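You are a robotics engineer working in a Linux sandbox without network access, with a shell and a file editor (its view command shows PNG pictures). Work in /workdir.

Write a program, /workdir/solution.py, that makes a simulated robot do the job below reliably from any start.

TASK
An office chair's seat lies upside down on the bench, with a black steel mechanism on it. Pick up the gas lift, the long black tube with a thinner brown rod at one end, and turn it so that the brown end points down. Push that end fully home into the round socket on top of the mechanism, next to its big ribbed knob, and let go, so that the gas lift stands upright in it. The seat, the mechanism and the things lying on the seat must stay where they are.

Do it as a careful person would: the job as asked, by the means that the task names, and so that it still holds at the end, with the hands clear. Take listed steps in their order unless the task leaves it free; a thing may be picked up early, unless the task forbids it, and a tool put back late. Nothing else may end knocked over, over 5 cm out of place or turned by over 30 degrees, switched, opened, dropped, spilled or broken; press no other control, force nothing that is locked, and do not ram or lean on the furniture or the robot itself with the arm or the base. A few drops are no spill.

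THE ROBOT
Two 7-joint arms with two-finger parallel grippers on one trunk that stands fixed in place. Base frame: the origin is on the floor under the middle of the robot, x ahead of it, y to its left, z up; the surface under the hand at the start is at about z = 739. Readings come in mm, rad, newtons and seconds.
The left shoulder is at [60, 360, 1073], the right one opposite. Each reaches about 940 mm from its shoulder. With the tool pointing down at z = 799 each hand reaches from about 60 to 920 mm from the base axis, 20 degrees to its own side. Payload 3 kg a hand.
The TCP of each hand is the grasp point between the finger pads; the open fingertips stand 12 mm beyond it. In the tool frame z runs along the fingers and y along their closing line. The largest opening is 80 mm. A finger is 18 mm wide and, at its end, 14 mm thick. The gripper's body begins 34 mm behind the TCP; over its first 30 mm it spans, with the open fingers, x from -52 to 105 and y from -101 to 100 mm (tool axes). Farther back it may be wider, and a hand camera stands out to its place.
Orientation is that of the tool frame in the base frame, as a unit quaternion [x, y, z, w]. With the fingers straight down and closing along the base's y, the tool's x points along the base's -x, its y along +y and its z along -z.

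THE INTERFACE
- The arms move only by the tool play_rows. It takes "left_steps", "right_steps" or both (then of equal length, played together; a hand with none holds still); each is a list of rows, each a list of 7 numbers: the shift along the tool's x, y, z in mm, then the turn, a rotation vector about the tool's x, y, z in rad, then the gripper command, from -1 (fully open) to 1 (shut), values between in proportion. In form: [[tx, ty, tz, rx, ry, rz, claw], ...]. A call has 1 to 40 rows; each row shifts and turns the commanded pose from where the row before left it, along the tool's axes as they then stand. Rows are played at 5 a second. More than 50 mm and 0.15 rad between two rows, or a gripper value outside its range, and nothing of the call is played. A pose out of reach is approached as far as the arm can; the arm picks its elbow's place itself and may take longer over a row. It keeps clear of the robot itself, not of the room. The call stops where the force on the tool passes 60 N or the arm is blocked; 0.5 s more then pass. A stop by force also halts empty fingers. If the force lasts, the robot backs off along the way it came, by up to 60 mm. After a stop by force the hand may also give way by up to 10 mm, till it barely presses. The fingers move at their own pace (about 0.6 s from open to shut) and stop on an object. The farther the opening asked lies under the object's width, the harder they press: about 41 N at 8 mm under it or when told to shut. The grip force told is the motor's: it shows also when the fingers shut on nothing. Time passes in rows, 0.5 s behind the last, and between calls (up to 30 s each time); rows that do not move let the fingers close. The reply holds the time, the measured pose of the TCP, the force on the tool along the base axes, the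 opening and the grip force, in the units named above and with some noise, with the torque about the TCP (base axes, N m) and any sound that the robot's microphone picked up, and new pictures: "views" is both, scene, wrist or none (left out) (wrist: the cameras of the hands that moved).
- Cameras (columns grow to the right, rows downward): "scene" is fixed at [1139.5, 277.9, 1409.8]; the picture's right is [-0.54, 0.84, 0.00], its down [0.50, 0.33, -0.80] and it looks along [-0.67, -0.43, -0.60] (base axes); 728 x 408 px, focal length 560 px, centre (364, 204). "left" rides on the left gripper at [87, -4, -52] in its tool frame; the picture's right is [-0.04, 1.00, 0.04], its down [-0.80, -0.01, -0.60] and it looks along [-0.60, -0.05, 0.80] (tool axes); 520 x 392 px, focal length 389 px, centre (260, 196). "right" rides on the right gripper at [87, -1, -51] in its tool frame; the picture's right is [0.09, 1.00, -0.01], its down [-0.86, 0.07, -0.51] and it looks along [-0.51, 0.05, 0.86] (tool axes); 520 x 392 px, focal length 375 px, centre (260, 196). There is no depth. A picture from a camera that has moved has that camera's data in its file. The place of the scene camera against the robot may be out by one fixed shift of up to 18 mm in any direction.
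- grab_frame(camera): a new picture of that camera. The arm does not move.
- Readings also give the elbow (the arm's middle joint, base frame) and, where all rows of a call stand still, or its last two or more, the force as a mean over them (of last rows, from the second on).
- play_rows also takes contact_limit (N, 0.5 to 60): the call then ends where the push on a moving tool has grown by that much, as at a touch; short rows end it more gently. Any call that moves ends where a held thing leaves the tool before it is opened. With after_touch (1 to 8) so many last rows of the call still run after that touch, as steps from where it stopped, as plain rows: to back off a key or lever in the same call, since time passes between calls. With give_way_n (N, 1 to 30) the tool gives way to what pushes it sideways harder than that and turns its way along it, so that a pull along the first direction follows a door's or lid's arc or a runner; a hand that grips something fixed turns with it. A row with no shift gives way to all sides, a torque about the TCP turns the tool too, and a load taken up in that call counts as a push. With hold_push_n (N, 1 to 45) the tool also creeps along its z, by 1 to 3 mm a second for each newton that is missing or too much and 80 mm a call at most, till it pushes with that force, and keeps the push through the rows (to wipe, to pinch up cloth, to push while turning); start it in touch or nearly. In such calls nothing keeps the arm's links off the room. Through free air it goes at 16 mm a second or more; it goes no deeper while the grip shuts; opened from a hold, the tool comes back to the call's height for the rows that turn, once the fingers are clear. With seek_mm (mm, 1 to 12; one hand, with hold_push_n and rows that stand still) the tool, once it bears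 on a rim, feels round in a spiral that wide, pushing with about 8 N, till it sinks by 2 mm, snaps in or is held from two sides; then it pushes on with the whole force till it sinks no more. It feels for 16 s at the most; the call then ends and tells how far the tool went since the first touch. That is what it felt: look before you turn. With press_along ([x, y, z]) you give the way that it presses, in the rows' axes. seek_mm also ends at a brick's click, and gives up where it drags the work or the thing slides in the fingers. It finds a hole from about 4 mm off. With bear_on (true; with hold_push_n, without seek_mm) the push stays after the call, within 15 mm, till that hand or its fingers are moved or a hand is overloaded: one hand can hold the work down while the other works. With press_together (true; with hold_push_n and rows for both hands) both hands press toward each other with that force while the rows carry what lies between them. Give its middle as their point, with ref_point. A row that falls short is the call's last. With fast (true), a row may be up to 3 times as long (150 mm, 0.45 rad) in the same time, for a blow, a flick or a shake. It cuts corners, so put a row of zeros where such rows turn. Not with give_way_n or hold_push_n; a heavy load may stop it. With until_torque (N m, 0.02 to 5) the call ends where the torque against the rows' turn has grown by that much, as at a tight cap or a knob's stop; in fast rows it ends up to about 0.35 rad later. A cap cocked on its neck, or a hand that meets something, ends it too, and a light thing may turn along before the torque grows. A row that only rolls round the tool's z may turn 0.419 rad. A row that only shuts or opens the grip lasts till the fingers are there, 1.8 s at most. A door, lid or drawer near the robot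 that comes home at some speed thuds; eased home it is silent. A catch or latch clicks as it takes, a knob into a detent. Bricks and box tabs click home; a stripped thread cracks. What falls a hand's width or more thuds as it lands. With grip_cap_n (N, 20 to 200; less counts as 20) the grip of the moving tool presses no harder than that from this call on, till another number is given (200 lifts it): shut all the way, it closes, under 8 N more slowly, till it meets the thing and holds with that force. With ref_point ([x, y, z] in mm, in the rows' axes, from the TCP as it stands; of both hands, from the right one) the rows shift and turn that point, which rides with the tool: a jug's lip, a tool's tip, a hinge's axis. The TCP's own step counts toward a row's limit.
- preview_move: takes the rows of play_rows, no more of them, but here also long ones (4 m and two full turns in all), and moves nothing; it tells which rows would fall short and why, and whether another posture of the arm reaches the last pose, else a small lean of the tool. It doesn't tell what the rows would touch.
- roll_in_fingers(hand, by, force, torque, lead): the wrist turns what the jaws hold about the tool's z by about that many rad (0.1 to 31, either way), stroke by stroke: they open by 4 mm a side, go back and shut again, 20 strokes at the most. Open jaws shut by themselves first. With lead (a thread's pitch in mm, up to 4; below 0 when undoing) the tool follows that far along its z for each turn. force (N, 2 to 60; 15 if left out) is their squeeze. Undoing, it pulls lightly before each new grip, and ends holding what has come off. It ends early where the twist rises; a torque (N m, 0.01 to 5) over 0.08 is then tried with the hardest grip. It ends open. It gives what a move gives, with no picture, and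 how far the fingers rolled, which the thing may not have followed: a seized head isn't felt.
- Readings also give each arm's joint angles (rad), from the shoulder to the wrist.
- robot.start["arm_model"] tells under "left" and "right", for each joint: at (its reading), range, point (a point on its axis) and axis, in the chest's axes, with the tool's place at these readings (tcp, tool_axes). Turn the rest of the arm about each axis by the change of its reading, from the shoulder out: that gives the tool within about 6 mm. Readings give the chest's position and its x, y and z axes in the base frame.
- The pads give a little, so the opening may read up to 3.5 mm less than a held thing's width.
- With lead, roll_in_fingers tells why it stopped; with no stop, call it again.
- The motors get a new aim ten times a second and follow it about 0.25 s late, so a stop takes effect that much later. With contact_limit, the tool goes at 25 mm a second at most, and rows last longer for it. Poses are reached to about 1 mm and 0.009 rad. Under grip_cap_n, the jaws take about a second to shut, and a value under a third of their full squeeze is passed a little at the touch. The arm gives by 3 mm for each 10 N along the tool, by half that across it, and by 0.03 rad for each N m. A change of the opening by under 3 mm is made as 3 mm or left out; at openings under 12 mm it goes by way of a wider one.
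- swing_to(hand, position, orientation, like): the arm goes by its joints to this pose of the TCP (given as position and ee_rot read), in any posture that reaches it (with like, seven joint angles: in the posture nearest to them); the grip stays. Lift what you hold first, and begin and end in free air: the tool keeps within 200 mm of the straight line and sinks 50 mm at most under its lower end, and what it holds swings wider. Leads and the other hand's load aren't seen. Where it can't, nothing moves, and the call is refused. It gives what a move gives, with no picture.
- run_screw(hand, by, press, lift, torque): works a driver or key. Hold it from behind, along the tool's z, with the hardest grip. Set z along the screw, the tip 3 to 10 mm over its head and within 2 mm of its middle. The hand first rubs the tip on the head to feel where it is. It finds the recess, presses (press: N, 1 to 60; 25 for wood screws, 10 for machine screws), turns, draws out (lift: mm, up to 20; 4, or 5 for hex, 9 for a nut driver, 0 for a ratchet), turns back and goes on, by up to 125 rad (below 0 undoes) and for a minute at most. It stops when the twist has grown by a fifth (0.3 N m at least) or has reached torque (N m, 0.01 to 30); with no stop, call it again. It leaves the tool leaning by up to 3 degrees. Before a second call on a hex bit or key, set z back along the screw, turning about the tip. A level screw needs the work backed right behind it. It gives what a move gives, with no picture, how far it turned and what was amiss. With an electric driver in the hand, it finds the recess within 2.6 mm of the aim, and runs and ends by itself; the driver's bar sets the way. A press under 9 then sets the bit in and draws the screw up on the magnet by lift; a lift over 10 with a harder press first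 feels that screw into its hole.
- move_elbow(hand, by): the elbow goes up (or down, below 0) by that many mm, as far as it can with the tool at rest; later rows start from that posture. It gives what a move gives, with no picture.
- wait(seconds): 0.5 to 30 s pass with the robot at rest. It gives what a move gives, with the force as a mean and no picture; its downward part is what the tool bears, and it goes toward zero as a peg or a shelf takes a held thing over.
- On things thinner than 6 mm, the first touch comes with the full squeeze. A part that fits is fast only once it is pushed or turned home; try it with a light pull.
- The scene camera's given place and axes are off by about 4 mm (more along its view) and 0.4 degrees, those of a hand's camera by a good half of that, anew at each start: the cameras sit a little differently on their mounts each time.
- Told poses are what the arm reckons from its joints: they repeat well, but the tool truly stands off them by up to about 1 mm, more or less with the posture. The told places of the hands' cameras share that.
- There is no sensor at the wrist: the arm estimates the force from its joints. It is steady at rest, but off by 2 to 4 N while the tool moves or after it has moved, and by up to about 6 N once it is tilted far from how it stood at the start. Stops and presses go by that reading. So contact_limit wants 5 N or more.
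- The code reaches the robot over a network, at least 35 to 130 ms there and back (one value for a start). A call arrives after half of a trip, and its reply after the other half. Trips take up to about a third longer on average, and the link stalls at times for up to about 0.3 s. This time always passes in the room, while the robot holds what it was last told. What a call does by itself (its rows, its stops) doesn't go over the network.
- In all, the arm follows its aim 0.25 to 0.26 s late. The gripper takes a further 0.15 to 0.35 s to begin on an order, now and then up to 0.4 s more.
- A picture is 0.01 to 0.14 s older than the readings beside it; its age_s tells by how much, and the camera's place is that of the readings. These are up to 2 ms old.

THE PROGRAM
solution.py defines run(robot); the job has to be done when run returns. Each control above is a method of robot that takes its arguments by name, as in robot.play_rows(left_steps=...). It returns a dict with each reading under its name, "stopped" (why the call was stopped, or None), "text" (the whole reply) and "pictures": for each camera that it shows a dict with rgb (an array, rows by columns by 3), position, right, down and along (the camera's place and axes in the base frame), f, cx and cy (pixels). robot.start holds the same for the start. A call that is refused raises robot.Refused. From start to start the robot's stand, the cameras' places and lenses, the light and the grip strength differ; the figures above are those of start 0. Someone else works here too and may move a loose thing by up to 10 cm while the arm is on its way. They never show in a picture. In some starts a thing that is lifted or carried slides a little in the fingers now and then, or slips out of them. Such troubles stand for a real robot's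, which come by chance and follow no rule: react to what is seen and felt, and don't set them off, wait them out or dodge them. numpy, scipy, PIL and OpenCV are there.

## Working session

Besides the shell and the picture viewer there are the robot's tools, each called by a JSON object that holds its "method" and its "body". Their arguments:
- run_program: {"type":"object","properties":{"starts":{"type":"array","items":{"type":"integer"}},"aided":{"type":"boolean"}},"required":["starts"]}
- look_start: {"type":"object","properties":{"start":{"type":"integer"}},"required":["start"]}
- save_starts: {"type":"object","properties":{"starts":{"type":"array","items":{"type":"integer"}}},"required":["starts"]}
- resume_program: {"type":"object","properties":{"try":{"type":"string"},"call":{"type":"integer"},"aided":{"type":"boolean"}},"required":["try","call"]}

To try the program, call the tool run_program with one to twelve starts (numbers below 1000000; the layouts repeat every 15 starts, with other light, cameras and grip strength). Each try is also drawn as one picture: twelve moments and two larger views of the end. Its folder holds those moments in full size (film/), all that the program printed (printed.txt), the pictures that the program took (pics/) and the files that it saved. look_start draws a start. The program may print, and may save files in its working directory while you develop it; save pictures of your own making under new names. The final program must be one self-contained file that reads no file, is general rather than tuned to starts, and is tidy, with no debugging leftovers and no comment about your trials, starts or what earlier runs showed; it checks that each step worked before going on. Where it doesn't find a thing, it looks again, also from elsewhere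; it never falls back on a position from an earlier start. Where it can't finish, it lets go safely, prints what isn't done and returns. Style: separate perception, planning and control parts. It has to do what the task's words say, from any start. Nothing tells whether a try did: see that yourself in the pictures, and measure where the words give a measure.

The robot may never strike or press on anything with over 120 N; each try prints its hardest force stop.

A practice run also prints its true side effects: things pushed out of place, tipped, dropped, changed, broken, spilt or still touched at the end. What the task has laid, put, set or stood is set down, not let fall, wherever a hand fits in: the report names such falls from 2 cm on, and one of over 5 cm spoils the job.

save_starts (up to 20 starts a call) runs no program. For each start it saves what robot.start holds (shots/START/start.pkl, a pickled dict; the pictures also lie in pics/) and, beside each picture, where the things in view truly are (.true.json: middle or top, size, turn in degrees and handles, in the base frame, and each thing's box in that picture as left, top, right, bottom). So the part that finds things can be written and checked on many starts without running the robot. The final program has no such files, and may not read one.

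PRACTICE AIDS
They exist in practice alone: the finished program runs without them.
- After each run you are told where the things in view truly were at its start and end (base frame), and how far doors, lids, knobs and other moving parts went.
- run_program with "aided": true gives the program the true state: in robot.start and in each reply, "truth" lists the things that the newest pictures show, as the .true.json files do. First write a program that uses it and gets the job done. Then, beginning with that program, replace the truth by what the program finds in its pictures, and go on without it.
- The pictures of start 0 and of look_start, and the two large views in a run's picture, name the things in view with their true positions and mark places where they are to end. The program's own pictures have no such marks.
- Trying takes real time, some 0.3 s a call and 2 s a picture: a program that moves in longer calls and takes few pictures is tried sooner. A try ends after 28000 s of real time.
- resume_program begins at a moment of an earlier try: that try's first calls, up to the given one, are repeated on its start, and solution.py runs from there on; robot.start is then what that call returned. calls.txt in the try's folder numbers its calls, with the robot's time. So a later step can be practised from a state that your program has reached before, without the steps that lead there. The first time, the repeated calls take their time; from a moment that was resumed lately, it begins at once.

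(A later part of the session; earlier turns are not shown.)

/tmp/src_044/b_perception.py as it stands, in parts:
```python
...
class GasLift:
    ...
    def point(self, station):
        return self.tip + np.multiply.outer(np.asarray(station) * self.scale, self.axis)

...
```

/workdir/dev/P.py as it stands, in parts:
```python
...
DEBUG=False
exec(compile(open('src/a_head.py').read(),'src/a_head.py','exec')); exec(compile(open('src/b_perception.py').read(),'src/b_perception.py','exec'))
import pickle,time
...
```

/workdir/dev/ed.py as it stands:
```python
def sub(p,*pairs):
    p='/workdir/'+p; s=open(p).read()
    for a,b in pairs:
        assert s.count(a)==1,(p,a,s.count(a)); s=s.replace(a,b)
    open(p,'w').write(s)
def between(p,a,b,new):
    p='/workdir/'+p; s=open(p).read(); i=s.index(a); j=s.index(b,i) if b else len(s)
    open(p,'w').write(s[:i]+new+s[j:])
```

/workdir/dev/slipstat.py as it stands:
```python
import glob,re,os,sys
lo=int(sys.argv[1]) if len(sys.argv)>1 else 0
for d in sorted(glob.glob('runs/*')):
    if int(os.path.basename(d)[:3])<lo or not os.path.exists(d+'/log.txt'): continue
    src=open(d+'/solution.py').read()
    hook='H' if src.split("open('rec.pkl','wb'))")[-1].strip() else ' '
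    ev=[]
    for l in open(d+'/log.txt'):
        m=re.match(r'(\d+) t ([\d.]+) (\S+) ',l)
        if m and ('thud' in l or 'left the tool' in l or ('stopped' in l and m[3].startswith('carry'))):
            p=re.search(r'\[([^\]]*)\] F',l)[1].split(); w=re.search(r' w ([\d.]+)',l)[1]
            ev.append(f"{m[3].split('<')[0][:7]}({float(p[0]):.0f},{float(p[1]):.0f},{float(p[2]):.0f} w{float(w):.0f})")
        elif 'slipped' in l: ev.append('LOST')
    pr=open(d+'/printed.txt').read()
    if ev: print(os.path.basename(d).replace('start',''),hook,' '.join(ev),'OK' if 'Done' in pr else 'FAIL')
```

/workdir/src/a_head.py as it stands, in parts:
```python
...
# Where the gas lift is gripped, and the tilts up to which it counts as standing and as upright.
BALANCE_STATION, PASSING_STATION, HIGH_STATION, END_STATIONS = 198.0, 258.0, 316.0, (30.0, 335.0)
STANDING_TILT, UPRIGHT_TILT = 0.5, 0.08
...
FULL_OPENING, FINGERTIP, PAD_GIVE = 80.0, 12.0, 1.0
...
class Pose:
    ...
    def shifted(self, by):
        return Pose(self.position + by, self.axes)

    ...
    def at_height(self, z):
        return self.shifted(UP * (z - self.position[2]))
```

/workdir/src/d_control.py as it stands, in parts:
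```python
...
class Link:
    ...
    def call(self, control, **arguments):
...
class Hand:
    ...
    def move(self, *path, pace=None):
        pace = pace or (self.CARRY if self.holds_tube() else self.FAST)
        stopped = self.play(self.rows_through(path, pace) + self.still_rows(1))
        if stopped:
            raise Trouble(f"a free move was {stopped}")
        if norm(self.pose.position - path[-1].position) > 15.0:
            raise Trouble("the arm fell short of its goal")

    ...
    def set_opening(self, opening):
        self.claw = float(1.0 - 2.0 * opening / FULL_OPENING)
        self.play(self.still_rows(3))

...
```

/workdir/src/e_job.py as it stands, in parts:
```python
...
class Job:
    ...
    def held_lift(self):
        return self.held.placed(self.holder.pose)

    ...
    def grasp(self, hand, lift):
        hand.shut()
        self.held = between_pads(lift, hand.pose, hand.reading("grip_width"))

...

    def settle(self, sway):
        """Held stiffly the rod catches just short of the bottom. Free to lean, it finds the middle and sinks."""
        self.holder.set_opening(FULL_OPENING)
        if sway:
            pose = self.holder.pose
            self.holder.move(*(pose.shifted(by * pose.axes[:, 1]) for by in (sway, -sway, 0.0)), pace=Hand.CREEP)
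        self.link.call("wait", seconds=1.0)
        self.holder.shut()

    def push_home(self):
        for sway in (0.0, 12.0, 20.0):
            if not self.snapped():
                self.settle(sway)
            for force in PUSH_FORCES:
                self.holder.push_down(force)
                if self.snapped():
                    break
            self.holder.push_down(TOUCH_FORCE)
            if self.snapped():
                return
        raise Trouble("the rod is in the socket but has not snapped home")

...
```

{"method": "run_program", "body": {"starts": [240,241,242,243,244,245,246,247,248,249,250,254]}}

```text
start 240: the program ran to its end; ended at 113 s after 84 calls; force stops 0; side effects: none; picture: runs/046_start240/film.png
truly, at the start (base frame, mm): tilt housing middle [795.0, 65.0, 754.0], turned to -0.0 degrees (shut 0.0, open 10.0); tilt tension knob middle [754.0, 70.0, 804.0], turned to 0.0 degrees (shut 0.0, open 720.0); machine screw middle [799.0, 144.0, 730.0], turned 73.0 degrees; machine screw middle [701.0, 27.0, 735.0], turned -97.0 degrees; gas lift outer tube middle [577.0, -211.0, 678.0], slid to -0.0 (shut 0.0, open 94.0); chair tilt mechanism middle [813.0, 62.0, 744.0], turned -97.0 degrees; chair seat middle [808.0, 62.0, 695.0], turned -97.0 degrees; short cross-head screwdriver middle [763.0, 593.0, 668.0], turned -97.0 degrees; long cross-head screwdriver middle [685.0, -25.0, 737.0], turned -21.0 degrees; seat height lever middle [809.0, -134.0, 768.0], turned to -0.0 degrees (shut 0.0, open 9.0); gas lift middle [746.0, -235.0, 678.0], turned -98.0 degrees
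truly, at the end (base frame, mm): tilt housing middle [795.0, 65.0, 754.0], turned to -0.0 degrees (shut 0.0, open 10.0); gas lift outer tube middle [836.0, 60.0, 1022.0], slid to -0.0 (shut 0.0, open 94.0); gas lift middle [836.0, 60.0, 851.0], turned 178.0 degrees; seat height lever middle [809.0, -134.0, 768.0], turned to -0.0 degrees (shut 0.0, open 9.0); tilt tension knob middle [754.0, 70.0, 804.0], turned to 0.0 degrees (shut 0.0, open 720.0); long cross-head screwdriver middle [686.0, -25.0, 737.0], turned -21.0 degrees; machine screw middle [701.0, 27.0, 735.0], turned -97.0 degrees; chair tilt mechanism middle [814.0, 63.0, 744.0], turned -97.0 degrees; chair seat middle [808.0, 62.0, 695.0], turned -97.0 degrees; machine screw middle [799.0, 144.0, 730.0], turned 73.0 degrees
truly, parts that move: tilt housing turns from 0 (shut) to 10 (open) degrees: -0 at the start, -0 to -0 on the way, -0 at the end; tilt tension knob turns from 0 (shut) to 720 (open) degrees: 0 at the start, 0 to 0 on the way, 0 at the end; gas lift outer tube slides from 0 (shut) to 94 (open) mm: -0 at the start, -0 to -0 on the way, -0 at the end; seat height lever turns from 0 (shut) to 9 (open) degrees: -0 at the start, -0 to -0 on the way, -0 at the end; castor wheel turns from 0 (shut) to 360 (open) degrees: 0 at the start, 0 to 0 on the way, 0 at the end; castor wheel turns from 0 (shut) to 360 (open) degrees: 0 at the start, 0 to 0 on the way, 0 at the end
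Done: the gas lift stands in the socket, pushed home.

start 241: the program ran to its end; ended at 137 s after 104 calls; force stops 0; side effects: none; picture: runs/046_start241/film.png
truly, at the start (base frame, mm): tilt housing middle [742.0, 202.0, 778.0], turned to -0.0 degrees (shut 0.0, open 10.0); gas lift outer tube middle [553.0, -125.0, 700.0], slid to -0.0 (shut 0.0, open 97.0); gas lift middle [727.0, -108.0, 700.0], turned -84.0 degrees; seat height lever middle [782.0, 1.0, 793.0], turned to -0.0 degrees (shut 0.0, open 9.0); tilt tension knob middle [700.0, 202.0, 830.0], turned to 0.0 degrees (shut 0.0, open 720.0); long cross-head screwdriver middle [642.0, 97.0, 761.0], turned -14.0 degrees; machine screw middle [652.0, 152.0, 759.0], turned -90.0 degrees; sponge middle [817.0, -423.0, 692.0]; machine screw middle [736.0, 283.0, 753.0], turned 80.0 degrees; scrubbing brush middle [729.0, -536.0, 717.0], turned -50.0 degrees; chair tilt mechanism middle [761.0, 202.0, 768.0], turned -90.0 degrees
truly, at the end (base frame, mm): tilt housing middle [742.0, 202.0, 778.0], turned to -0.0 degrees (shut 0.0, open 10.0); gas lift outer tube middle [785.0, 202.0, 1054.0], slid to -0.0 (shut 0.0, open 97.0); gas lift middle [785.0, 202.0, 879.0], turned 168.0 degrees; tilt tension knob middle [700.0, 202.0, 830.0], turned to 0.0 degrees (shut 0.0, open 720.0); seat height lever middle [782.0, 1.0, 793.0], turned to -0.0 degrees (shut 0.0, open 9.0); long cross-head screwdriver middle [642.0, 97.0, 761.0], turned -14.0 degrees; machine screw middle [736.0, 283.0, 753.0], turned 80.0 degrees; chair tilt mechanism middle [761.0, 202.0, 768.0], turned -90.0 degrees; chair seat middle [756.0, 202.0, 718.0], turned -90.0 degrees
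truly, parts that move: tilt housing turns from 0 (shut) to 10 (open) degrees: -0 at the start, -0 to -0 on the way, -0 at the end; gas lift outer tube slides from 0 (shut) to 97 (open) mm: -0 at the start, -0 to -0 on the way, -0 at the end; seat height lever turns from 0 (shut) to 9 (open) degrees: -0 at the start, -0 to -0 on the way, -0 at the end; tilt tension knob turns from 0 (shut) to 720 (open) degrees: 0 at the start, 0 to 0 on the way, 0 at the end; castor wheel turns from 0 (shut) to 360 (open) degrees: 0 at the start, 0 to 0 on the way, 0 at the end; castor wheel turns from 0 (shut) to 360 (open) degrees: 0 at the start, 0 to 0 on the way, 0 at the end; castor wheel turns from 0 (shut) to 360 (open) degrees: 0 at the start, 0 to 0 on the way, 0 at the end
Done: the gas lift stands in the socket, pushed home.

start 242: the program ran to its end; ended at 365 s after 287 calls; force stops 0; side effects: none; picture: runs/046_start242/film.png
truly, at the start (base frame, mm): tilt housing middle [757.0, 146.0, 758.0], turned to -0.0 degrees (shut 0.0, open 10.0); gas lift outer tube middle [566.0, -151.0, 683.0], slid to -0.0 (shut 0.0, open 93.0); seat height lever middle [791.0, -50.0, 772.0], turned to -0.0 degrees (shut 0.0, open 9.0); gas lift middle [735.0, -163.0, 683.0], turned -94.0 degrees; tilt tension knob middle [716.0, 146.0, 808.0], turned to 0.0 degrees (shut 0.0, open 720.0); long cross-head screwdriver middle [658.0, 46.0, 741.0], turned -15.0 degrees; machine screw middle [669.0, 99.0, 739.0], turned -91.0 degrees; machine screw middle [753.0, 224.0, 734.0], turned 79.0 degrees; sponge middle [827.0, -390.0, 674.0]; chair tilt mechanism middle [776.0, 145.0, 748.0], turned -91.0 degrees; scrubbing brush middle [755.0, -515.0, 702.0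], turned -88.0 degrees; chair seat middle [771.0, 145.0, 700.0], turned -91.0 degrees
truly, at the end (base frame, mm): tilt housing middle [756.0, 146.0, 758.0], turned to -0.0 degrees (shut 0.0, open 10.0); gas lift outer tube middle [797.0, 145.0, 1025.0], slid to -0.0 (shut 0.0, open 93.0); gas lift middle [797.0, 145.0, 855.0], turned 138.0 degrees; seat height lever middle [791.0, -49.0, 772.0], turned to -0.0 degrees (shut 0.0, open 9.0); tilt tension knob middle [715.0, 146.0, 808.0], turned to 0.0 degrees (shut 0.0, open 720.0); long cross-head screwdriver middle [658.0, 46.0, 741.0], turned -15.0 degrees; machine screw middle [669.0, 100.0, 739.0], turned -91.0 degrees; chair tilt mechanism middle [775.0, 146.0, 748.0], turned -91.0 degrees; machine screw middle [753.0, 224.0, 734.0], turned 79.0 degrees; chair seat middle [771.0, 145.0, 700.0], turned -91.0 degrees; left-hand loop armrest middle [864.0, 606.0, 713.0], turned 111.0 degrees
truly, parts that move: tilt housing turns from 0 (shut) to 10 (open) degrees: -0 at the start, -0 to -0 on the way, -0 at the end; gas lift outer tube slides from 0 (shut) to 93 (open) mm: -0 at the start, -0 to -0 on the way, -0 at the end; seat height lever turns from 0 (shut) to 9 (open) degrees: -0 at the start, -0 to -0 on the way, -0 at the end; tilt tension knob turns from 0 (shut) to 720 (open) degrees: 0 at the start, 0 to 0 on the way, 0 at the end; castor wheel turns from 0 (shut) to 360 (open) degrees: 0 at the start, 0 to 0 on the way, 0 at the end; castor wheel turns from 0 (shut) to 360 (open) degrees: 0 at the start, 0 to 0 on the way, 0 at the end; castor wheel turns from 0 (shut) to 360 (open) degrees: 0 at the start, 0 to 0 on the way, 0 at the end; castor wheel turns from 0 (shut) to 360 (open) degrees: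 0 at the start, 0 to 0 on the way, 0 at the end
Setback: the gas lift did not come up with the fingers.
Setback: the gas lift slipped out of the fingers.
Setback: the gas lift slipped out of the fingers.
Done: the gas lift stands in the socket, pushed home.

start 243: the program ran to its end; ended at 113 s after 75 calls; force stops 0; side effects: none; picture: runs/046_start243/film.png
truly, at the start (base frame, mm): tilt housing middle [730.0, 104.0, 867.0], turned to -0.0 degrees (shut 0.0, open 10.0); gas lift outer tube middle [759.0, -257.0, 1045.0], slid to -0.0 (shut 0.0, open 107.0); lid middle [749.0, -433.0, 979.0], turned 3.0 degrees; gas lift middle [759.0, -257.0, 850.0], turned -95.0 degrees; seat height lever middle [751.0, -123.0, 883.0], turned to -0.0 degrees (shut 0.0, open 9.0); tilt tension knob middle [683.0, 108.0, 924.0], turned to 0.0 degrees (shut 0.0, open 720.0); oil can middle [550.0, -406.0, 853.0], turned 104.0 degrees; water bottle middle [749.0, -433.0, 868.0], turned 3.0 degrees; long cross-head screwdriver middle [607.0, -1.0, 847.0], turned -20.0 degrees; machine screw middle [624.0, 59.0, 845.0], turned -96.0 degrees; machine screw middle [733.0, 194.0, 839.0], turned 74.0 degrees; chair tilt mechanism middle [751.0, 101.0, 855.0], turned -96.0 degrees; chair seat middle [745.0, 101.0, 800.0], turned -96.0 degrees
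truly, at the end (base frame, mm): tilt housing middle [730.0, 104.0, 867.0], turned to -0.0 degrees (shut 0.0, open 10.0); gas lift outer tube middle [777.0, 99.0, 1173.0], slid to -0.0 (shut 0.0, open 107.0); gas lift middle [777.0, 99.0, 978.0], turned -71.0 degrees; tilt tension knob middle [683.0, 108.0, 924.0], turned to 0.0 degrees (shut 0.0, open 720.0); machine screw middle [733.0, 194.0, 839.0], turned 74.0 degrees; seat height lever middle [751.0, -123.0, 883.0], turned to -0.0 degrees (shut 0.0, open 9.0); chair tilt mechanism middle [751.0, 101.0, 855.0], turned -96.0 degrees; long cross-head screwdriver middle [607.0, -1.0, 847.0], turned -20.0 degrees; chair seat middle [745.0, 101.0, 800.0], turned -96.0 degrees; lid middle [749.0, -433.0, 979.0], turned 3.0 degrees
truly, parts that move: tilt housing turns from 0 (shut) to 10 (open) degrees: -0 at the start, -0 to -0 on the way, -0 at the end; gas lift outer tube slides from 0 (shut) to 107 (open) mm: -0 at the start, -0 to -0 on the way, -0 at the end; seat height lever turns from 0 (shut) to 9 (open) degrees: -0 at the start, -0 to -0 on the way, -0 at the end; tilt tension knob turns from 0 (shut) to 720 (open) degrees: 0 at the start, 0 to 0 on the way, 0 at the end
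Done: the gas lift stands in the socket, pushed home.

start 244: the program ran to its end; ended at 194 s after 138 calls; force stops 0; side effects: none; picture: runs/046_start244/film.png
truly, at the start (base frame, mm): tilt housing middle [817.0, 191.0, 740.0], turned to -0.0 degrees (shut 0.0, open 10.0); gas lift outer tube middle [660.0, -113.0, 665.0], slid to -0.0 (shut 0.0, open 93.0); tilt tension knob middle [776.0, 188.0, 789.0], turned to 0.0 degrees (shut 0.0, open 720.0); gas lift middle [828.0, -110.0, 665.0], turned -89.0 degrees; seat height lever middle [869.0, 1.0, 753.0], turned to -0.0 degrees (shut 0.0, open 9.0); machine screw middle [733.0, 137.0, 721.0], turned -85.0 degrees; long cross-head screwdriver middle [728.0, 83.0, 723.0], turned -10.0 degrees; machine screw middle [805.0, 268.0, 716.0], turned 84.0 degrees; sponge middle [914.0, -286.0, 657.0]; chair tilt mechanism middle [835.0, 192.0, 730.0], turned -85.0 degrees; chair seat middle [830.0, 191.0, 682.0], turned -85.0 degrees
truly, at the end (base frame, mm): tilt housing middle [817.0, 191.0, 740.0], turned to -0.0 degrees (shut 0.0, open 10.0); gas lift outer tube middle [858.0, 194.0, 1005.0], slid to -0.0 (shut 0.0, open 93.0); gas lift middle [858.0, 194.0, 836.0], turned -138.0 degrees; tilt tension knob middle [776.0, 188.0, 789.0], turned to 0.0 degrees (shut 0.0, open 720.0); machine screw middle [805.0, 268.0, 716.0], turned 84.0 degrees; long cross-head screwdriver middle [728.0, 83.0, 723.0], turned -10.0 degrees; chair tilt mechanism middle [835.0, 192.0, 730.0], turned -85.0 degrees; seat height lever middle [870.0, 1.0, 753.0], turned to -0.0 degrees (shut 0.0, open 9.0); chair seat middle [830.0, 191.0, 682.0], turned -85.0 degrees
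truly, parts that move: tilt housing turns from 0 (shut) to 10 (open) degrees: -0 at the start, -0 to -0 on the way, -0 at the end; gas lift outer tube slides from 0 (shut) to 93 (open) mm: -0 at the start, -0 to -0 on the way, -0 at the end; tilt tension knob turns from 0 (shut) to 720 (open) degrees: 0 at the start, 0 to 0 on the way, 0 at the end; seat height lever turns from 0 (shut) to 9 (open) degrees: -0 at the start, -0 to -0 on the way, -0 at the end; castor wheel turns from 0 (shut) to 360 (open) degrees: 0 at the start, 0 to 0 on the way, 0 at the end
Done: the gas lift stands in the socket, pushed home.

start 245: the program ran to its end; ended at 148 s after 101 calls; force stops 0; side effects: none; picture: runs/046_start245/film.png
truly, at the start (base frame, mm): tilt housing middle [692.0, 95.0, 868.0], turned to -0.0 degrees (shut 0.0, open 10.0); gas lift outer tube middle [731.0, -269.0, 1045.0], slid to -0.0 (shut 0.0, open 107.0); tilt tension knob middle [645.0, 101.0, 925.0], turned to 0.0 degrees (shut 0.0, open 720.0); seat height lever middle [708.0, -131.0, 884.0], turned to -0.0 degrees (shut 0.0, open 9.0); gas lift middle [731.0, -269.0, 851.0], turned -92.0 degrees; machine screw middle [586.0, 53.0, 846.0], turned -97.0 degrees; machine screw middle [697.0, 185.0, 840.0], turned 73.0 degrees; long cross-head screwdriver middle [568.0, -6.0, 849.0], turned -21.0 degrees; chair tilt mechanism middle [713.0, 93.0, 856.0], turned -97.0 degrees; chair seat middle [707.0, 93.0, 801.0], turned -97.0 degrees
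truly, at the end (base frame, mm): tilt housing middle [688.0, 93.0, 868.0], turned to -0.0 degrees (shut 0.0, open 10.0); gas lift outer tube middle [735.0, 87.0, 1172.0], slid to -0.0 (shut 0.0, open 107.0); gas lift middle [735.0, 87.0, 979.0], turned -65.0 degrees; tilt tension knob middle [642.0, 99.0, 925.0], turned to 0.0 degrees (shut 0.0, open 720.0); machine screw middle [696.0, 185.0, 840.0], turned 73.0 degrees; machine screw middle [585.0, 53.0, 846.0], turned -97.0 degrees; seat height lever middle [702.0, -133.0, 884.0], turned to -0.0 degrees (shut 0.0, open 9.0); chair tilt mechanism middle [709.0, 90.0, 856.0], turned -97.0 degrees; long cross-head screwdriver middle [568.0, -7.0, 849.0], turned -21.0 degrees; chair seat middle [707.0, 92.0, 801.0], turned -97.0 degrees
truly, parts that move: tilt housing turns from 0 (shut) to 10 (open) degrees: -0 at the start, -0 to -0 on the way, -0 at the end; gas lift outer tube slides from 0 (shut) to 107 (open) mm: -0 at the start, -0 to -0 on the way, -0 at the end; tilt tension knob turns from 0 (shut) to 720 (open) degrees: 0 at the start, 0 to 0 on the way, 0 at the end; seat height lever turns from 0 (shut) to 9 (open) degrees: -0 at the start, -0 to -0 on the way, -0 at the end
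Done: the gas lift stands in the socket, pushed home.

start 246: the program ran to its end; ended at 140 s after 93 calls; force stops 0; side effects: none; picture: runs/046_start246/film.png
truly, at the start (base frame, mm): tilt housing middle [710.0, 121.0, 803.0], turned to -0.0 degrees (shut 0.0, open 10.0); tilt tension knob middle [666.0, 123.0, 856.0], turned to 0.0 degrees (shut 0.0, open 720.0); machine screw middle [709.0, 205.0, 777.0], turned 77.0 degrees; machine screw middle [614.0, 75.0, 782.0], turned -93.0 degrees; chair tilt mechanism middle [730.0, 120.0, 792.0], turned -93.0 degrees; chair seat middle [725.0, 120.0, 741.0], turned -93.0 degrees; long cross-head screwdriver middle [601.0, 18.0, 785.0], turned -17.0 degrees; gas lift outer tube middle [492.0, -198.0, 722.0], slid to -0.0 (shut 0.0, open 100.0); seat height lever middle [740.0, -89.0, 818.0], turned to -0.0 degrees (shut 0.0, open 9.0); gas lift middle [674.0, -208.0, 722.0], turned -93.0 degrees
truly, at the end (base frame, mm): tilt housing middle [711.0, 121.0, 803.0], turned to -0.0 degrees (shut 0.0, open 10.0); gas lift outer tube middle [754.0, 118.0, 1088.0], slid to -0.0 (shut 0.0, open 100.0); gas lift middle [754.0, 118.0, 907.0], turned -174.0 degrees; seat height lever middle [739.0, -89.0, 818.0], turned to -0.0 degrees (shut 0.0, open 9.0); tilt tension knob middle [667.0, 123.0, 856.0], turned to 0.0 degrees (shut 0.0, open 720.0); long cross-head screwdriver middle [601.0, 18.0, 785.0], turned -17.0 degrees; machine screw middle [614.0, 75.0, 782.0], turned -93.0 degrees; chair tilt mechanism middle [730.0, 120.0, 792.0], turned -93.0 degrees; machine screw middle [709.0, 205.0, 777.0], turned 77.0 degrees; chair seat middle [725.0, 120.0, 741.0], turned -93.0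 degrees
truly, parts that move: tilt housing turns from 0 (shut) to 10 (open) degrees: -0 at the start, -0 to -0 on the way, -0 at the end; tilt tension knob turns from 0 (shut) to 720 (open) degrees: 0 at the start, 0 to 0 on the way, 0 at the end; gas lift outer tube slides from 0 (shut) to 100 (open) mm: -0 at the start, -0 to -0 on the way, -0 at the end; seat height lever turns from 0 (shut) to 9 (open) degrees: -0 at the start, -0 to -0 on the way, -0 at the end; castor wheel turns from 0 (shut) to 360 (open) degrees: 0 at the start, 0 to 0 on the way, 0 at the end; castor wheel turns from 0 (shut) to 360 (open) degrees: 0 at the start, 0 to 0 on the way, 0 at the end; castor wheel turns from 0 (shut) to 360 (open) degrees: 0 at the start, 0 to 0 on the way, 0 at the end
Done: the gas lift stands in the socket, pushed home.

start 247: the program ran to its end; ended at 164 s after 113 calls; force stops 0; side effects: none; picture: runs/046_start247/film.png
truly, at the start (base frame, mm): tilt housing middle [673.0, 187.0, 866.0], turned to -0.0 degrees (shut 0.0, open 10.0); tilt tension knob middle [625.0, 186.0, 923.0], turned to 0.0 degrees (shut 0.0, open 720.0); gas lift outer tube middle [762.0, -163.0, 1043.0], slid to -0.0 (shut 0.0, open 107.0); machine screw middle [574.0, 129.0, 844.0], turned -88.0 degrees; machine screw middle [663.0, 277.0, 838.0], turned 82.0 degrees; chair tilt mechanism middle [694.0, 188.0, 854.0], turned -88.0 degrees; long cross-head screwdriver middle [565.0, 67.0, 846.0], turned -12.0 degrees; seat height lever middle [723.0, -34.0, 881.0], turned to -0.0 degrees (shut 0.0, open 9.0); chair seat middle [688.0, 187.0, 799.0], turned -88.0 degrees; gas lift middle [762.0, -163.0, 849.0], turned -88.0 degrees; oil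 can middle [587.0, -340.0, 852.0], turned 95.0 degrees
truly, at the end (base frame, mm): tilt housing middle [669.0, 185.0, 866.0], turned to -0.0 degrees (shut 0.0, open 10.0); gas lift outer tube middle [716.0, 187.0, 1171.0], slid to -0.0 (shut 0.0, open 107.0); gas lift middle [716.0, 187.0, 977.0], turned -58.0 degrees; tilt tension knob middle [622.0, 184.0, 923.0], turned to 0.0 degrees (shut 0.0, open 720.0); machine screw middle [663.0, 277.0, 838.0], turned 82.0 degrees; seat height lever middle [720.0, -36.0, 881.0], turned to -0.0 degrees (shut 0.0, open 9.0); machine screw middle [574.0, 129.0, 844.0], turned -88.0 degrees; chair tilt mechanism middle [690.0, 186.0, 854.0], turned -88.0 degrees; long cross-head screwdriver middle [564.0, 67.0, 846.0], turned -11.0 degrees; chair seat middle [688.0, 187.0, 799.0], turned -88.0 degrees
truly, parts that move: tilt housing turns from 0 (shut) to 10 (open) degrees: -0 at the start, -0 to -0 on the way, -0 at the end; tilt tension knob turns from 0 (shut) to 720 (open) degrees: 0 at the start, 0 to 0 on the way, 0 at the end; gas lift outer tube slides from 0 (shut) to 107 (open) mm: -0 at the start, -0 to -0 on the way, -0 at the end; seat height lever turns from 0 (shut) to 9 (open) degrees: -0 at the start, -0 to -0 on the way, -0 at the end
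Setback: the gas lift did not come up with the fingers.
Done: the gas lift stands in the socket, pushed home.

start 248: the program ran to its end; ended at 166 s after 116 calls; force stops 0; side effects: none; picture: runs/046_start248/film.png
truly, at the start (base frame, mm): tilt housing middle [724.0, 52.0, 859.0], turned to -0.0 degrees (shut 0.0, open 10.0); gas lift outer tube middle [766.0, -297.0, 1036.0], slid to -0.0 (shut 0.0, open 107.0); tilt tension knob middle [677.0, 56.0, 916.0], turned to 0.0 degrees (shut 0.0, open 720.0); machine screw middle [619.0, 6.0, 837.0], turned -95.0 degrees; seat height lever middle [748.0, -173.0, 875.0], turned to -0.0 degrees (shut 0.0, open 9.0); kitchen roll middle [536.0, -429.0, 869.0], turned -85.0 degrees; gas lift middle [766.0, -297.0, 842.0], turned -99.0 degrees; machine screw middle [725.0, 141.0, 831.0], turned 75.0 degrees; long cross-head screwdriver middle [604.0, -54.0, 840.0], turned -19.0 degrees; chair tilt mechanism middle [745.0, 50.0, 847.0], turned -95.0 degrees; chair seat middle [739.0, 50.0, 793.0], turned -95.0 degrees
truly, at the end (base frame, mm): tilt housing middle [721.0, 51.0, 859.0], turned to -0.0 degrees (shut 0.0, open 10.0); gas lift outer tube middle [768.0, 48.0, 1163.0], slid to -0.0 (shut 0.0, open 107.0); gas lift middle [768.0, 48.0, 970.0], turned -70.0 degrees; tilt tension knob middle [674.0, 55.0, 916.0], turned to 0.0 degrees (shut 0.0, open 720.0); machine screw middle [725.0, 141.0, 831.0], turned 75.0 degrees; seat height lever middle [746.0, -173.0, 875.0], turned to -0.0 degrees (shut 0.0, open 9.0); long cross-head screwdriver middle [604.0, -54.0, 840.0], turned -19.0 degrees; chair tilt mechanism middle [742.0, 50.0, 847.0], turned -95.0 degrees; machine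 screw middle [619.0, 6.0, 837.0], turned -95.0 degrees; chair seat middle [739.0, 50.0, 793.0], turned -95.0 degrees
truly, parts that move: tilt housing turns from 0 (shut) to 10 (open) degrees: -0 at the start, -0 to -0 on the way, -0 at the end; gas lift outer tube slides from 0 (shut) to 107 (open) mm: -0 at the start, -0 to -0 on the way, -0 at the end; tilt tension knob turns from 0 (shut) to 720 (open) degrees: 0 at the start, 0 to 0 on the way, 0 at the end; seat height lever turns from 0 (shut) to 9 (open) degrees: -0 at the start, -0 to -0 on the way, -0 at the end
Setback: the gas lift did not come up with the fingers.
Done: the gas lift stands in the socket, pushed home.

start 249: the program ran to its end; ended at 131 s after 88 calls; force stops 0; side effects: none; picture: runs/046_start249/film.png
truly, at the start (base frame, mm): tilt housing middle [686.0, 135.0, 864.0], turned to -0.0 degrees (shut 0.0, open 10.0); tilt tension knob middle [639.0, 138.0, 920.0], turned to 0.0 degrees (shut 0.0, open 720.0); gas lift outer tube middle [726.0, -226.0, 1040.0], slid to -0.0 (shut 0.0, open 106.0); machine screw middle [684.0, 224.0, 836.0], turned 77.0 degrees; machine screw middle [583.0, 86.0, 842.0], turned -93.0 degrees; chair tilt mechanism middle [707.0, 134.0, 852.0], turned -93.0 degrees; chair seat middle [701.0, 133.0, 797.0], turned -93.0 degrees; long cross-head screwdriver middle [569.0, 26.0, 845.0], turned -17.0 degrees; mug middle [566.0, -386.0, 802.0], turned -173.0 degrees; gas lift middle [726.0, -226.0, 847.0], turned -90.0 degrees; seat height lever middle [716.0, -88.0, 879.0], turned to -0.0 degrees (shut 0.0, open 9.0)
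truly, at the end (base frame, mm): tilt housing middle [686.0, 135.0, 864.0], turned to -0.0 degrees (shut 0.0, open 10.0); gas lift outer tube middle [732.0, 132.0, 1167.0], slid to -0.0 (shut 0.0, open 106.0); gas lift middle [732.0, 132.0, 974.0], turned -64.0 degrees; tilt tension knob middle [639.0, 137.0, 920.0], turned to 0.0 degrees (shut 0.0, open 720.0); machine screw middle [684.0, 224.0, 836.0], turned 77.0 degrees; seat height lever middle [715.0, -88.0, 879.0], turned to -0.0 degrees (shut 0.0, open 9.0); chair tilt mechanism middle [707.0, 134.0, 852.0], turned -93.0 degrees; long cross-head screwdriver middle [569.0, 26.0, 845.0], turned -17.0 degrees; chair seat middle [701.0, 133.0, 797.0], turned -93.0 degrees
truly, parts that move: tilt housing turns from 0 (shut) to 10 (open) degrees: -0 at the start, -0 to -0 on the way, -0 at the end; tilt tension knob turns from 0 (shut) to 720 (open) degrees: 0 at the start, 0 to 0 on the way, 0 at the end; gas lift outer tube slides from 0 (shut) to 106 (open) mm: -0 at the start, -0 to -0 on the way, -0 at the end; seat height lever turns from 0 (shut) to 9 (open) degrees: -0 at the start, -0 to -0 on the way, -0 at the end
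Done: the gas lift stands in the socket, pushed home.

start 250: the program ran to its end; ended at 178 s after 124 calls; force stops 0; side effects: none; picture: runs/046_start250/film.png
truly, at the start (base frame, mm): tilt housing middle [835.0, 120.0, 733.0], turned to -0.0 degrees (shut 0.0, open 10.0); tilt tension knob middle [795.0, 124.0, 782.0], turned to 0.0 degrees (shut 0.0, open 720.0); machine screw middle [744.0, 81.0, 714.0], turned -96.0 degrees; gas lift outer tube middle [628.0, -151.0, 658.0], slid to -0.0 (shut 0.0, open 92.0); machine screw middle [838.0, 197.0, 709.0], turned 74.0 degrees; long cross-head screwdriver middle [730.0, 30.0, 716.0], turned -20.0 degrees; chair tilt mechanism middle [853.0, 118.0, 723.0], turned -96.0 degrees; chair seat middle [848.0, 118.0, 675.0], turned -96.0 degrees
truly, at the end (base frame, mm): tilt housing middle [836.0, 119.0, 733.0], turned to -0.0 degrees (shut 0.0, open 10.0); gas lift outer tube middle [876.0, 115.0, 996.0], slid to -0.0 (shut 0.0, open 92.0); gas lift middle [876.0, 115.0, 828.0], turned -144.0 degrees; tilt tension knob middle [795.0, 123.0, 782.0], turned to 0.0 degrees (shut 0.0, open 720.0); machine screw middle [838.0, 197.0, 709.0], turned 74.0 degrees; machine screw middle [744.0, 81.0, 714.0], turned -96.0 degrees; chair tilt mechanism middle [854.0, 117.0, 723.0], turned -96.0 degrees; long cross-head screwdriver middle [730.0, 30.0, 716.0], turned -20.0 degrees; seat height lever middle [853.0, -75.0, 746.0], turned to -0.0 degrees (shut 0.0, open 9.0); chair seat middle [848.0, 118.0, 675.0], turned -96.0 degrees
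truly, parts that move: tilt housing turns from 0 (shut) to 10 (open) degrees: -0 at the start, -0 to -0 on the way, -0 at the end; tilt tension knob turns from 0 (shut) to 720 (open) degrees: 0 at the start, 0 to 0 on the way, 0 at the end; gas lift outer tube slides from 0 (shut) to 92 (open) mm: -0 at the start, -0 to -0 on the way, -0 at the end; seat height lever turns from 0 (shut) to 9 (open) degrees: -0 at the start, -0 to -0 on the way, -0 at the end; castor wheel turns from 0 (shut) to 360 (open) degrees: 0 at the start, 0 to 0 on the way, 0 at the end; castor wheel turns from 0 (shut) to 360 (open) degrees: 0 at the start, 0 to 0 on the way, 0 at the end; castor wheel turns from 0 (shut) to 360 (open) degrees: 0 at the start, 0 to 0 on the way, 0 at the end
Done: the gas lift stands in the socket, pushed home.

start 254: the program ran to its end; ended at 124 s after 78 calls; force stops 0; side effects: none; picture: runs/046_start254/film.png
truly, at the start (base frame, mm): tilt housing middle [712.0, 88.0, 857.0], turned to -0.0 degrees (shut 0.0, open 10.0); tilt tension knob middle [665.0, 90.0, 914.0], turned to 0.0 degrees (shut 0.0, open 720.0); gas lift outer tube middle [760.0, -277.0, 1034.0], slid to -0.0 (shut 0.0, open 107.0); machine screw middle [609.0, 39.0, 835.0], turned -93.0 degrees; machine screw middle [711.0, 178.0, 829.0], turned 76.0 degrees; chair tilt mechanism middle [733.0, 87.0, 845.0], turned -93.0 degrees; seat height lever middle [742.0, -136.0, 872.0], turned to -0.0 degrees (shut 0.0, open 9.0); long cross-head screwdriver middle [595.0, -21.0, 837.0], turned -18.0 degrees; gas lift middle [760.0, -277.0, 840.0], turned -88.0 degrees; chair seat middle [728.0, 86.0, 790.0], turned -93.0 degrees
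truly, at the end (base frame, mm): tilt housing middle [711.0, 87.0, 857.0], turned to -0.0 degrees (shut 0.0, open 10.0); gas lift outer tube middle [758.0, 84.0, 1161.0], slid to -0.0 (shut 0.0, open 107.0); gas lift middle [758.0, 84.0, 967.0], turned -61.0 degrees; tilt tension knob middle [664.0, 90.0, 914.0], turned to 0.0 degrees (shut 0.0, open 720.0); machine screw middle [711.0, 178.0, 829.0], turned 76.0 degrees; seat height lever middle [740.0, -137.0, 872.0], turned to -0.0 degrees (shut 0.0, open 9.0); chair tilt mechanism middle [732.0, 86.0, 845.0], turned -94.0 degrees; machine screw middle [609.0, 39.0, 835.0], turned -93.0 degrees; long cross-head screwdriver middle [595.0, -21.0, 837.0], turned -18.0 degrees; chair seat middle [727.0, 86.0, 790.0], turned -93.0 degrees
truly, parts that move: tilt housing turns from 0 (shut) to 10 (open) degrees: -0 at the start, -0 to -0 on the way, -0 at the end; tilt tension knob turns from 0 (shut) to 720 (open) degrees: 0 at the start, 0 to 0 on the way, 0 at the end; gas lift outer tube slides from 0 (shut) to 107 (open) mm: -0 at the start, -0 to -0 on the way, -0 at the end; seat height lever turns from 0 (shut) to 9 (open) degrees: -0 at the start, -0 to -0 on the way, -0 at the end
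Done: the gas lift stands in the socket, pushed home.
```

```bash
cd /workdir && cp -r src /tmp/src_046; python dev/slipstat.py 46; for r in 046_start245 046_start247 046_start243; do echo == $r; dev/T $r "locate_together|lower_into_socket play|push_home|settle|let_go play|check_gas" 135 | tail -14; done
```

```text
046_241   raise_u(813,-116,1011 w47) OK
046_242   turn_up(705,-165,846 w10) LOST turn_up(781,-251,991 w0) LOST carry(882,-193,1002 w47) OK
046_244   carry(862,106,1032 w46) OK
046_250   carry(864,18,1022 w45) OK
== 046_start245
87 line_up<lower_into_socket r [ 733.6 90. 1284.2] F [-0.3 1.5 -7.7] w 52.3 
88 line_up<lower_into_socket r [ 733.6 89.9 1284.1] F [-0.4 1.7 -7.6] w 52.3 
89 line_up<lower_into_socket r [ 732.6 90.8 1284.4] F [ 0.2 1.5 -7.7] w 52.3 
90 lower_into_socket r C [ 732.3 89.6 1225.3] F [-0.5 2.2 -2.1] w 52.3 STOP 13
91 settle<push_home r [ 732.2 89.3 1225.3] F [-0.6 1.6 1.5] w 80.0 
92 settle<push_home wait r [ 732.2 89.4 1225.3] F [-0.5 1.7 1.2] w 80.0 
93 settle<push_home r [ 731.8 89.5 1225.3] F [-0.1 1.2 1. ] w 52.3 
94 push_home r {25.0} [ 734.5 90.5 1222.7] F [15.6 6.7 24.8] w 52.3 snap 
95 push_home r {8.0} [ 734.6 90.1 1222.7] F [11.6 5.5 7.6] w 52.3 
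96 let_go r [ 735.6 92.5 1222.1] F [-0.3 1.2 1.2] w 80.0 
97 let_go r [ 723.6 30. 1219.9] F [0.4 2.6 0.9] w 80.0 
98 let_go r [ 710.2 -58.9 1220.5] F [-0.2 1.9 1.8] w 80.0 
100 watch<let_go l [ 588.4 212.4 1148.8] F [ 1.4 -0.9 1.4] w 80.0 
 >> check lift [736.92 84.79 891.72] ax [-0.63 1.03 57.29] k 1.062
== 046_start247
99 line_up<lower_into_socket r [ 716.3 185.1 1280.3] F [-2.2 -1.2 -5. ] w 52.4 
100 line_up<lower_into_socket r [ 716.4 185.1 1280.1] F [-2.2 -1.2 -5.2] w 52.4 
101 lower_into_socket r C [ 717.1 186.2 1220. ] F [-1.4 -2.3 1.6] w 52.4 
102 settle<push_home r [ 717.2 186.4 1219.9] F [-2.7 -2.7 3.6] w 80.1 
103 settle<push_home wait r [ 717.2 186.4 1220. ] F [-2.6 -2.6 3.5] w 80.1 
104 settle<push_home r [ 717.4 186.4 1220.2] F [-2.1 -2.5 3.7] w 52.4 
105 push_home r {25.0} [ 715.3 185.6 1220.1] F [-1.6 -3.1 24.3] w 52.4 
106 push_home r {35.0} [ 715.7 184.6 1221.4] F [ 0.8 -2.8 35.4] w 52.4 snap 
107 push_home r {8.0} [ 715.9 184.8 1221.4] F [-4.8 -6.4 7.9] w 52.4 
108 let_go r [ 715.9 184.6 1221.4] F [-2.7 -2.3 2.8] w 80.1 
109 let_go r [ 714.7 126. 1218.8] F [-1.6 -0.9 2.9] w 80.1 
110 let_go r [ 711.3 36.1 1220.4] F [-1.7 -1.2 3.6] w 80.1 
112 watch<let_go l [ 562.3 290. 1155.5] F [ 0.8 -0.5 -1.6] w 80.1 
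 >> check lift [716.41 183.75 890.58] ax [-0.43 0.85 57.29] k 1.064
== 046_start243
61 line_up<lower_into_socket r [ 777.7 98.5 1282.1] F [ -0.6 -2.6 -11.4] w 53.4 
62 line_up<lower_into_socket r [ 777.2 98.1 1282.2] F [ -0.2 -2.3 -11.2] w 53.4 
63 line_up<lower_into_socket r [ 778. 97. 1282.] F [ -0.5 -3. -11.2] w 53.4 
64 lower_into_socket r C [ 778. 97.3 1222.1] F [ 0.2 -1.8 -5.6] w 53.4 STOP 13
65 settle<push_home r [ 778. 97.3 1222. ] F [ 0.2 -2. -1.5] w 80.0 
66 settle<push_home wait r [ 778. 97.3 1222.1] F [ 0.2 -2. -1.4] w 80.0 
67 settle<push_home r [ 777.6 97.4 1222.1] F [-0.4 -2.7 0.7] w 53.4 
68 push_home r {25.0} [ 776.6 97.3 1222.6] F [ 2.6 -2.1 24.6] w 53.0 snap 
69 push_home r {8.0} [ 776.8 97.4 1222.5] F [-2.8 -3.7 7.7] w 53.0 
70 let_go r [ 777.5 97.5 1222.3] F [ 1.2 -1.2 -1.7] w 80.0 
71 let_go r [ 768.4 38.2 1215.4] F [-0.1 -3. -2.8] w 80.0 
72 let_go r [ 754.3 -50.9 1215.6] F [ 1.6 -1.6 -2.8] w 80.0 
74 watch<let_go l [ 788.6 294. 1154.9] F [ 0.6 -1.2 -0.1] w 80.0 
 >> check lift [781.86 97.74 890.62] ax [-0.59 0.88 57.29] k 1.084
```

```bash
cd /workdir && python - <<'E'
import sys; sys.path.insert(0,'dev')
from ed import *
sub('src/a_head.py',
("BALANCE_STATION, PASSING_STATION, HIGH_STATION, END_STATIONS = 198.0, 258.0, 316.0, (30.0, 335.0)",
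 "BALANCE_STATION, PUSHING_STATION, PASSING_STATION, HIGH_STATION = 198.0, 210.0, 258.0, 316.0\nEND_STATIONS = (30.0, 335.0)"))
between('src/e_job.py','    def settle(self, sway):','    def push_home(self):','''    def settle(self, sway):
        """Held stiffly the rod catches just short of the bottom. Free to lean, it finds the middle and sinks.

        The tube is taken again low down, since the hand tilts under a push and would lever the mechanism aside."""
        hand, lift = self.holder, self.held_lift()
        hand.set_opening(FULL_OPENING)
        pose = hand.pose.at_height(lift.point(PUSHING_STATION)[2])
        hand.move(*(pose.shifted(by * pose.axes[:, 1]) for by in (0.0, sway, -sway, 0.0)), pace=Hand.CREEP)
        self.link.call("wait", seconds=0.5)
        self.grasp(hand, lift)

''')
E
./mk.sh dev/wrap.py
```

```text
1386 solution.py
```

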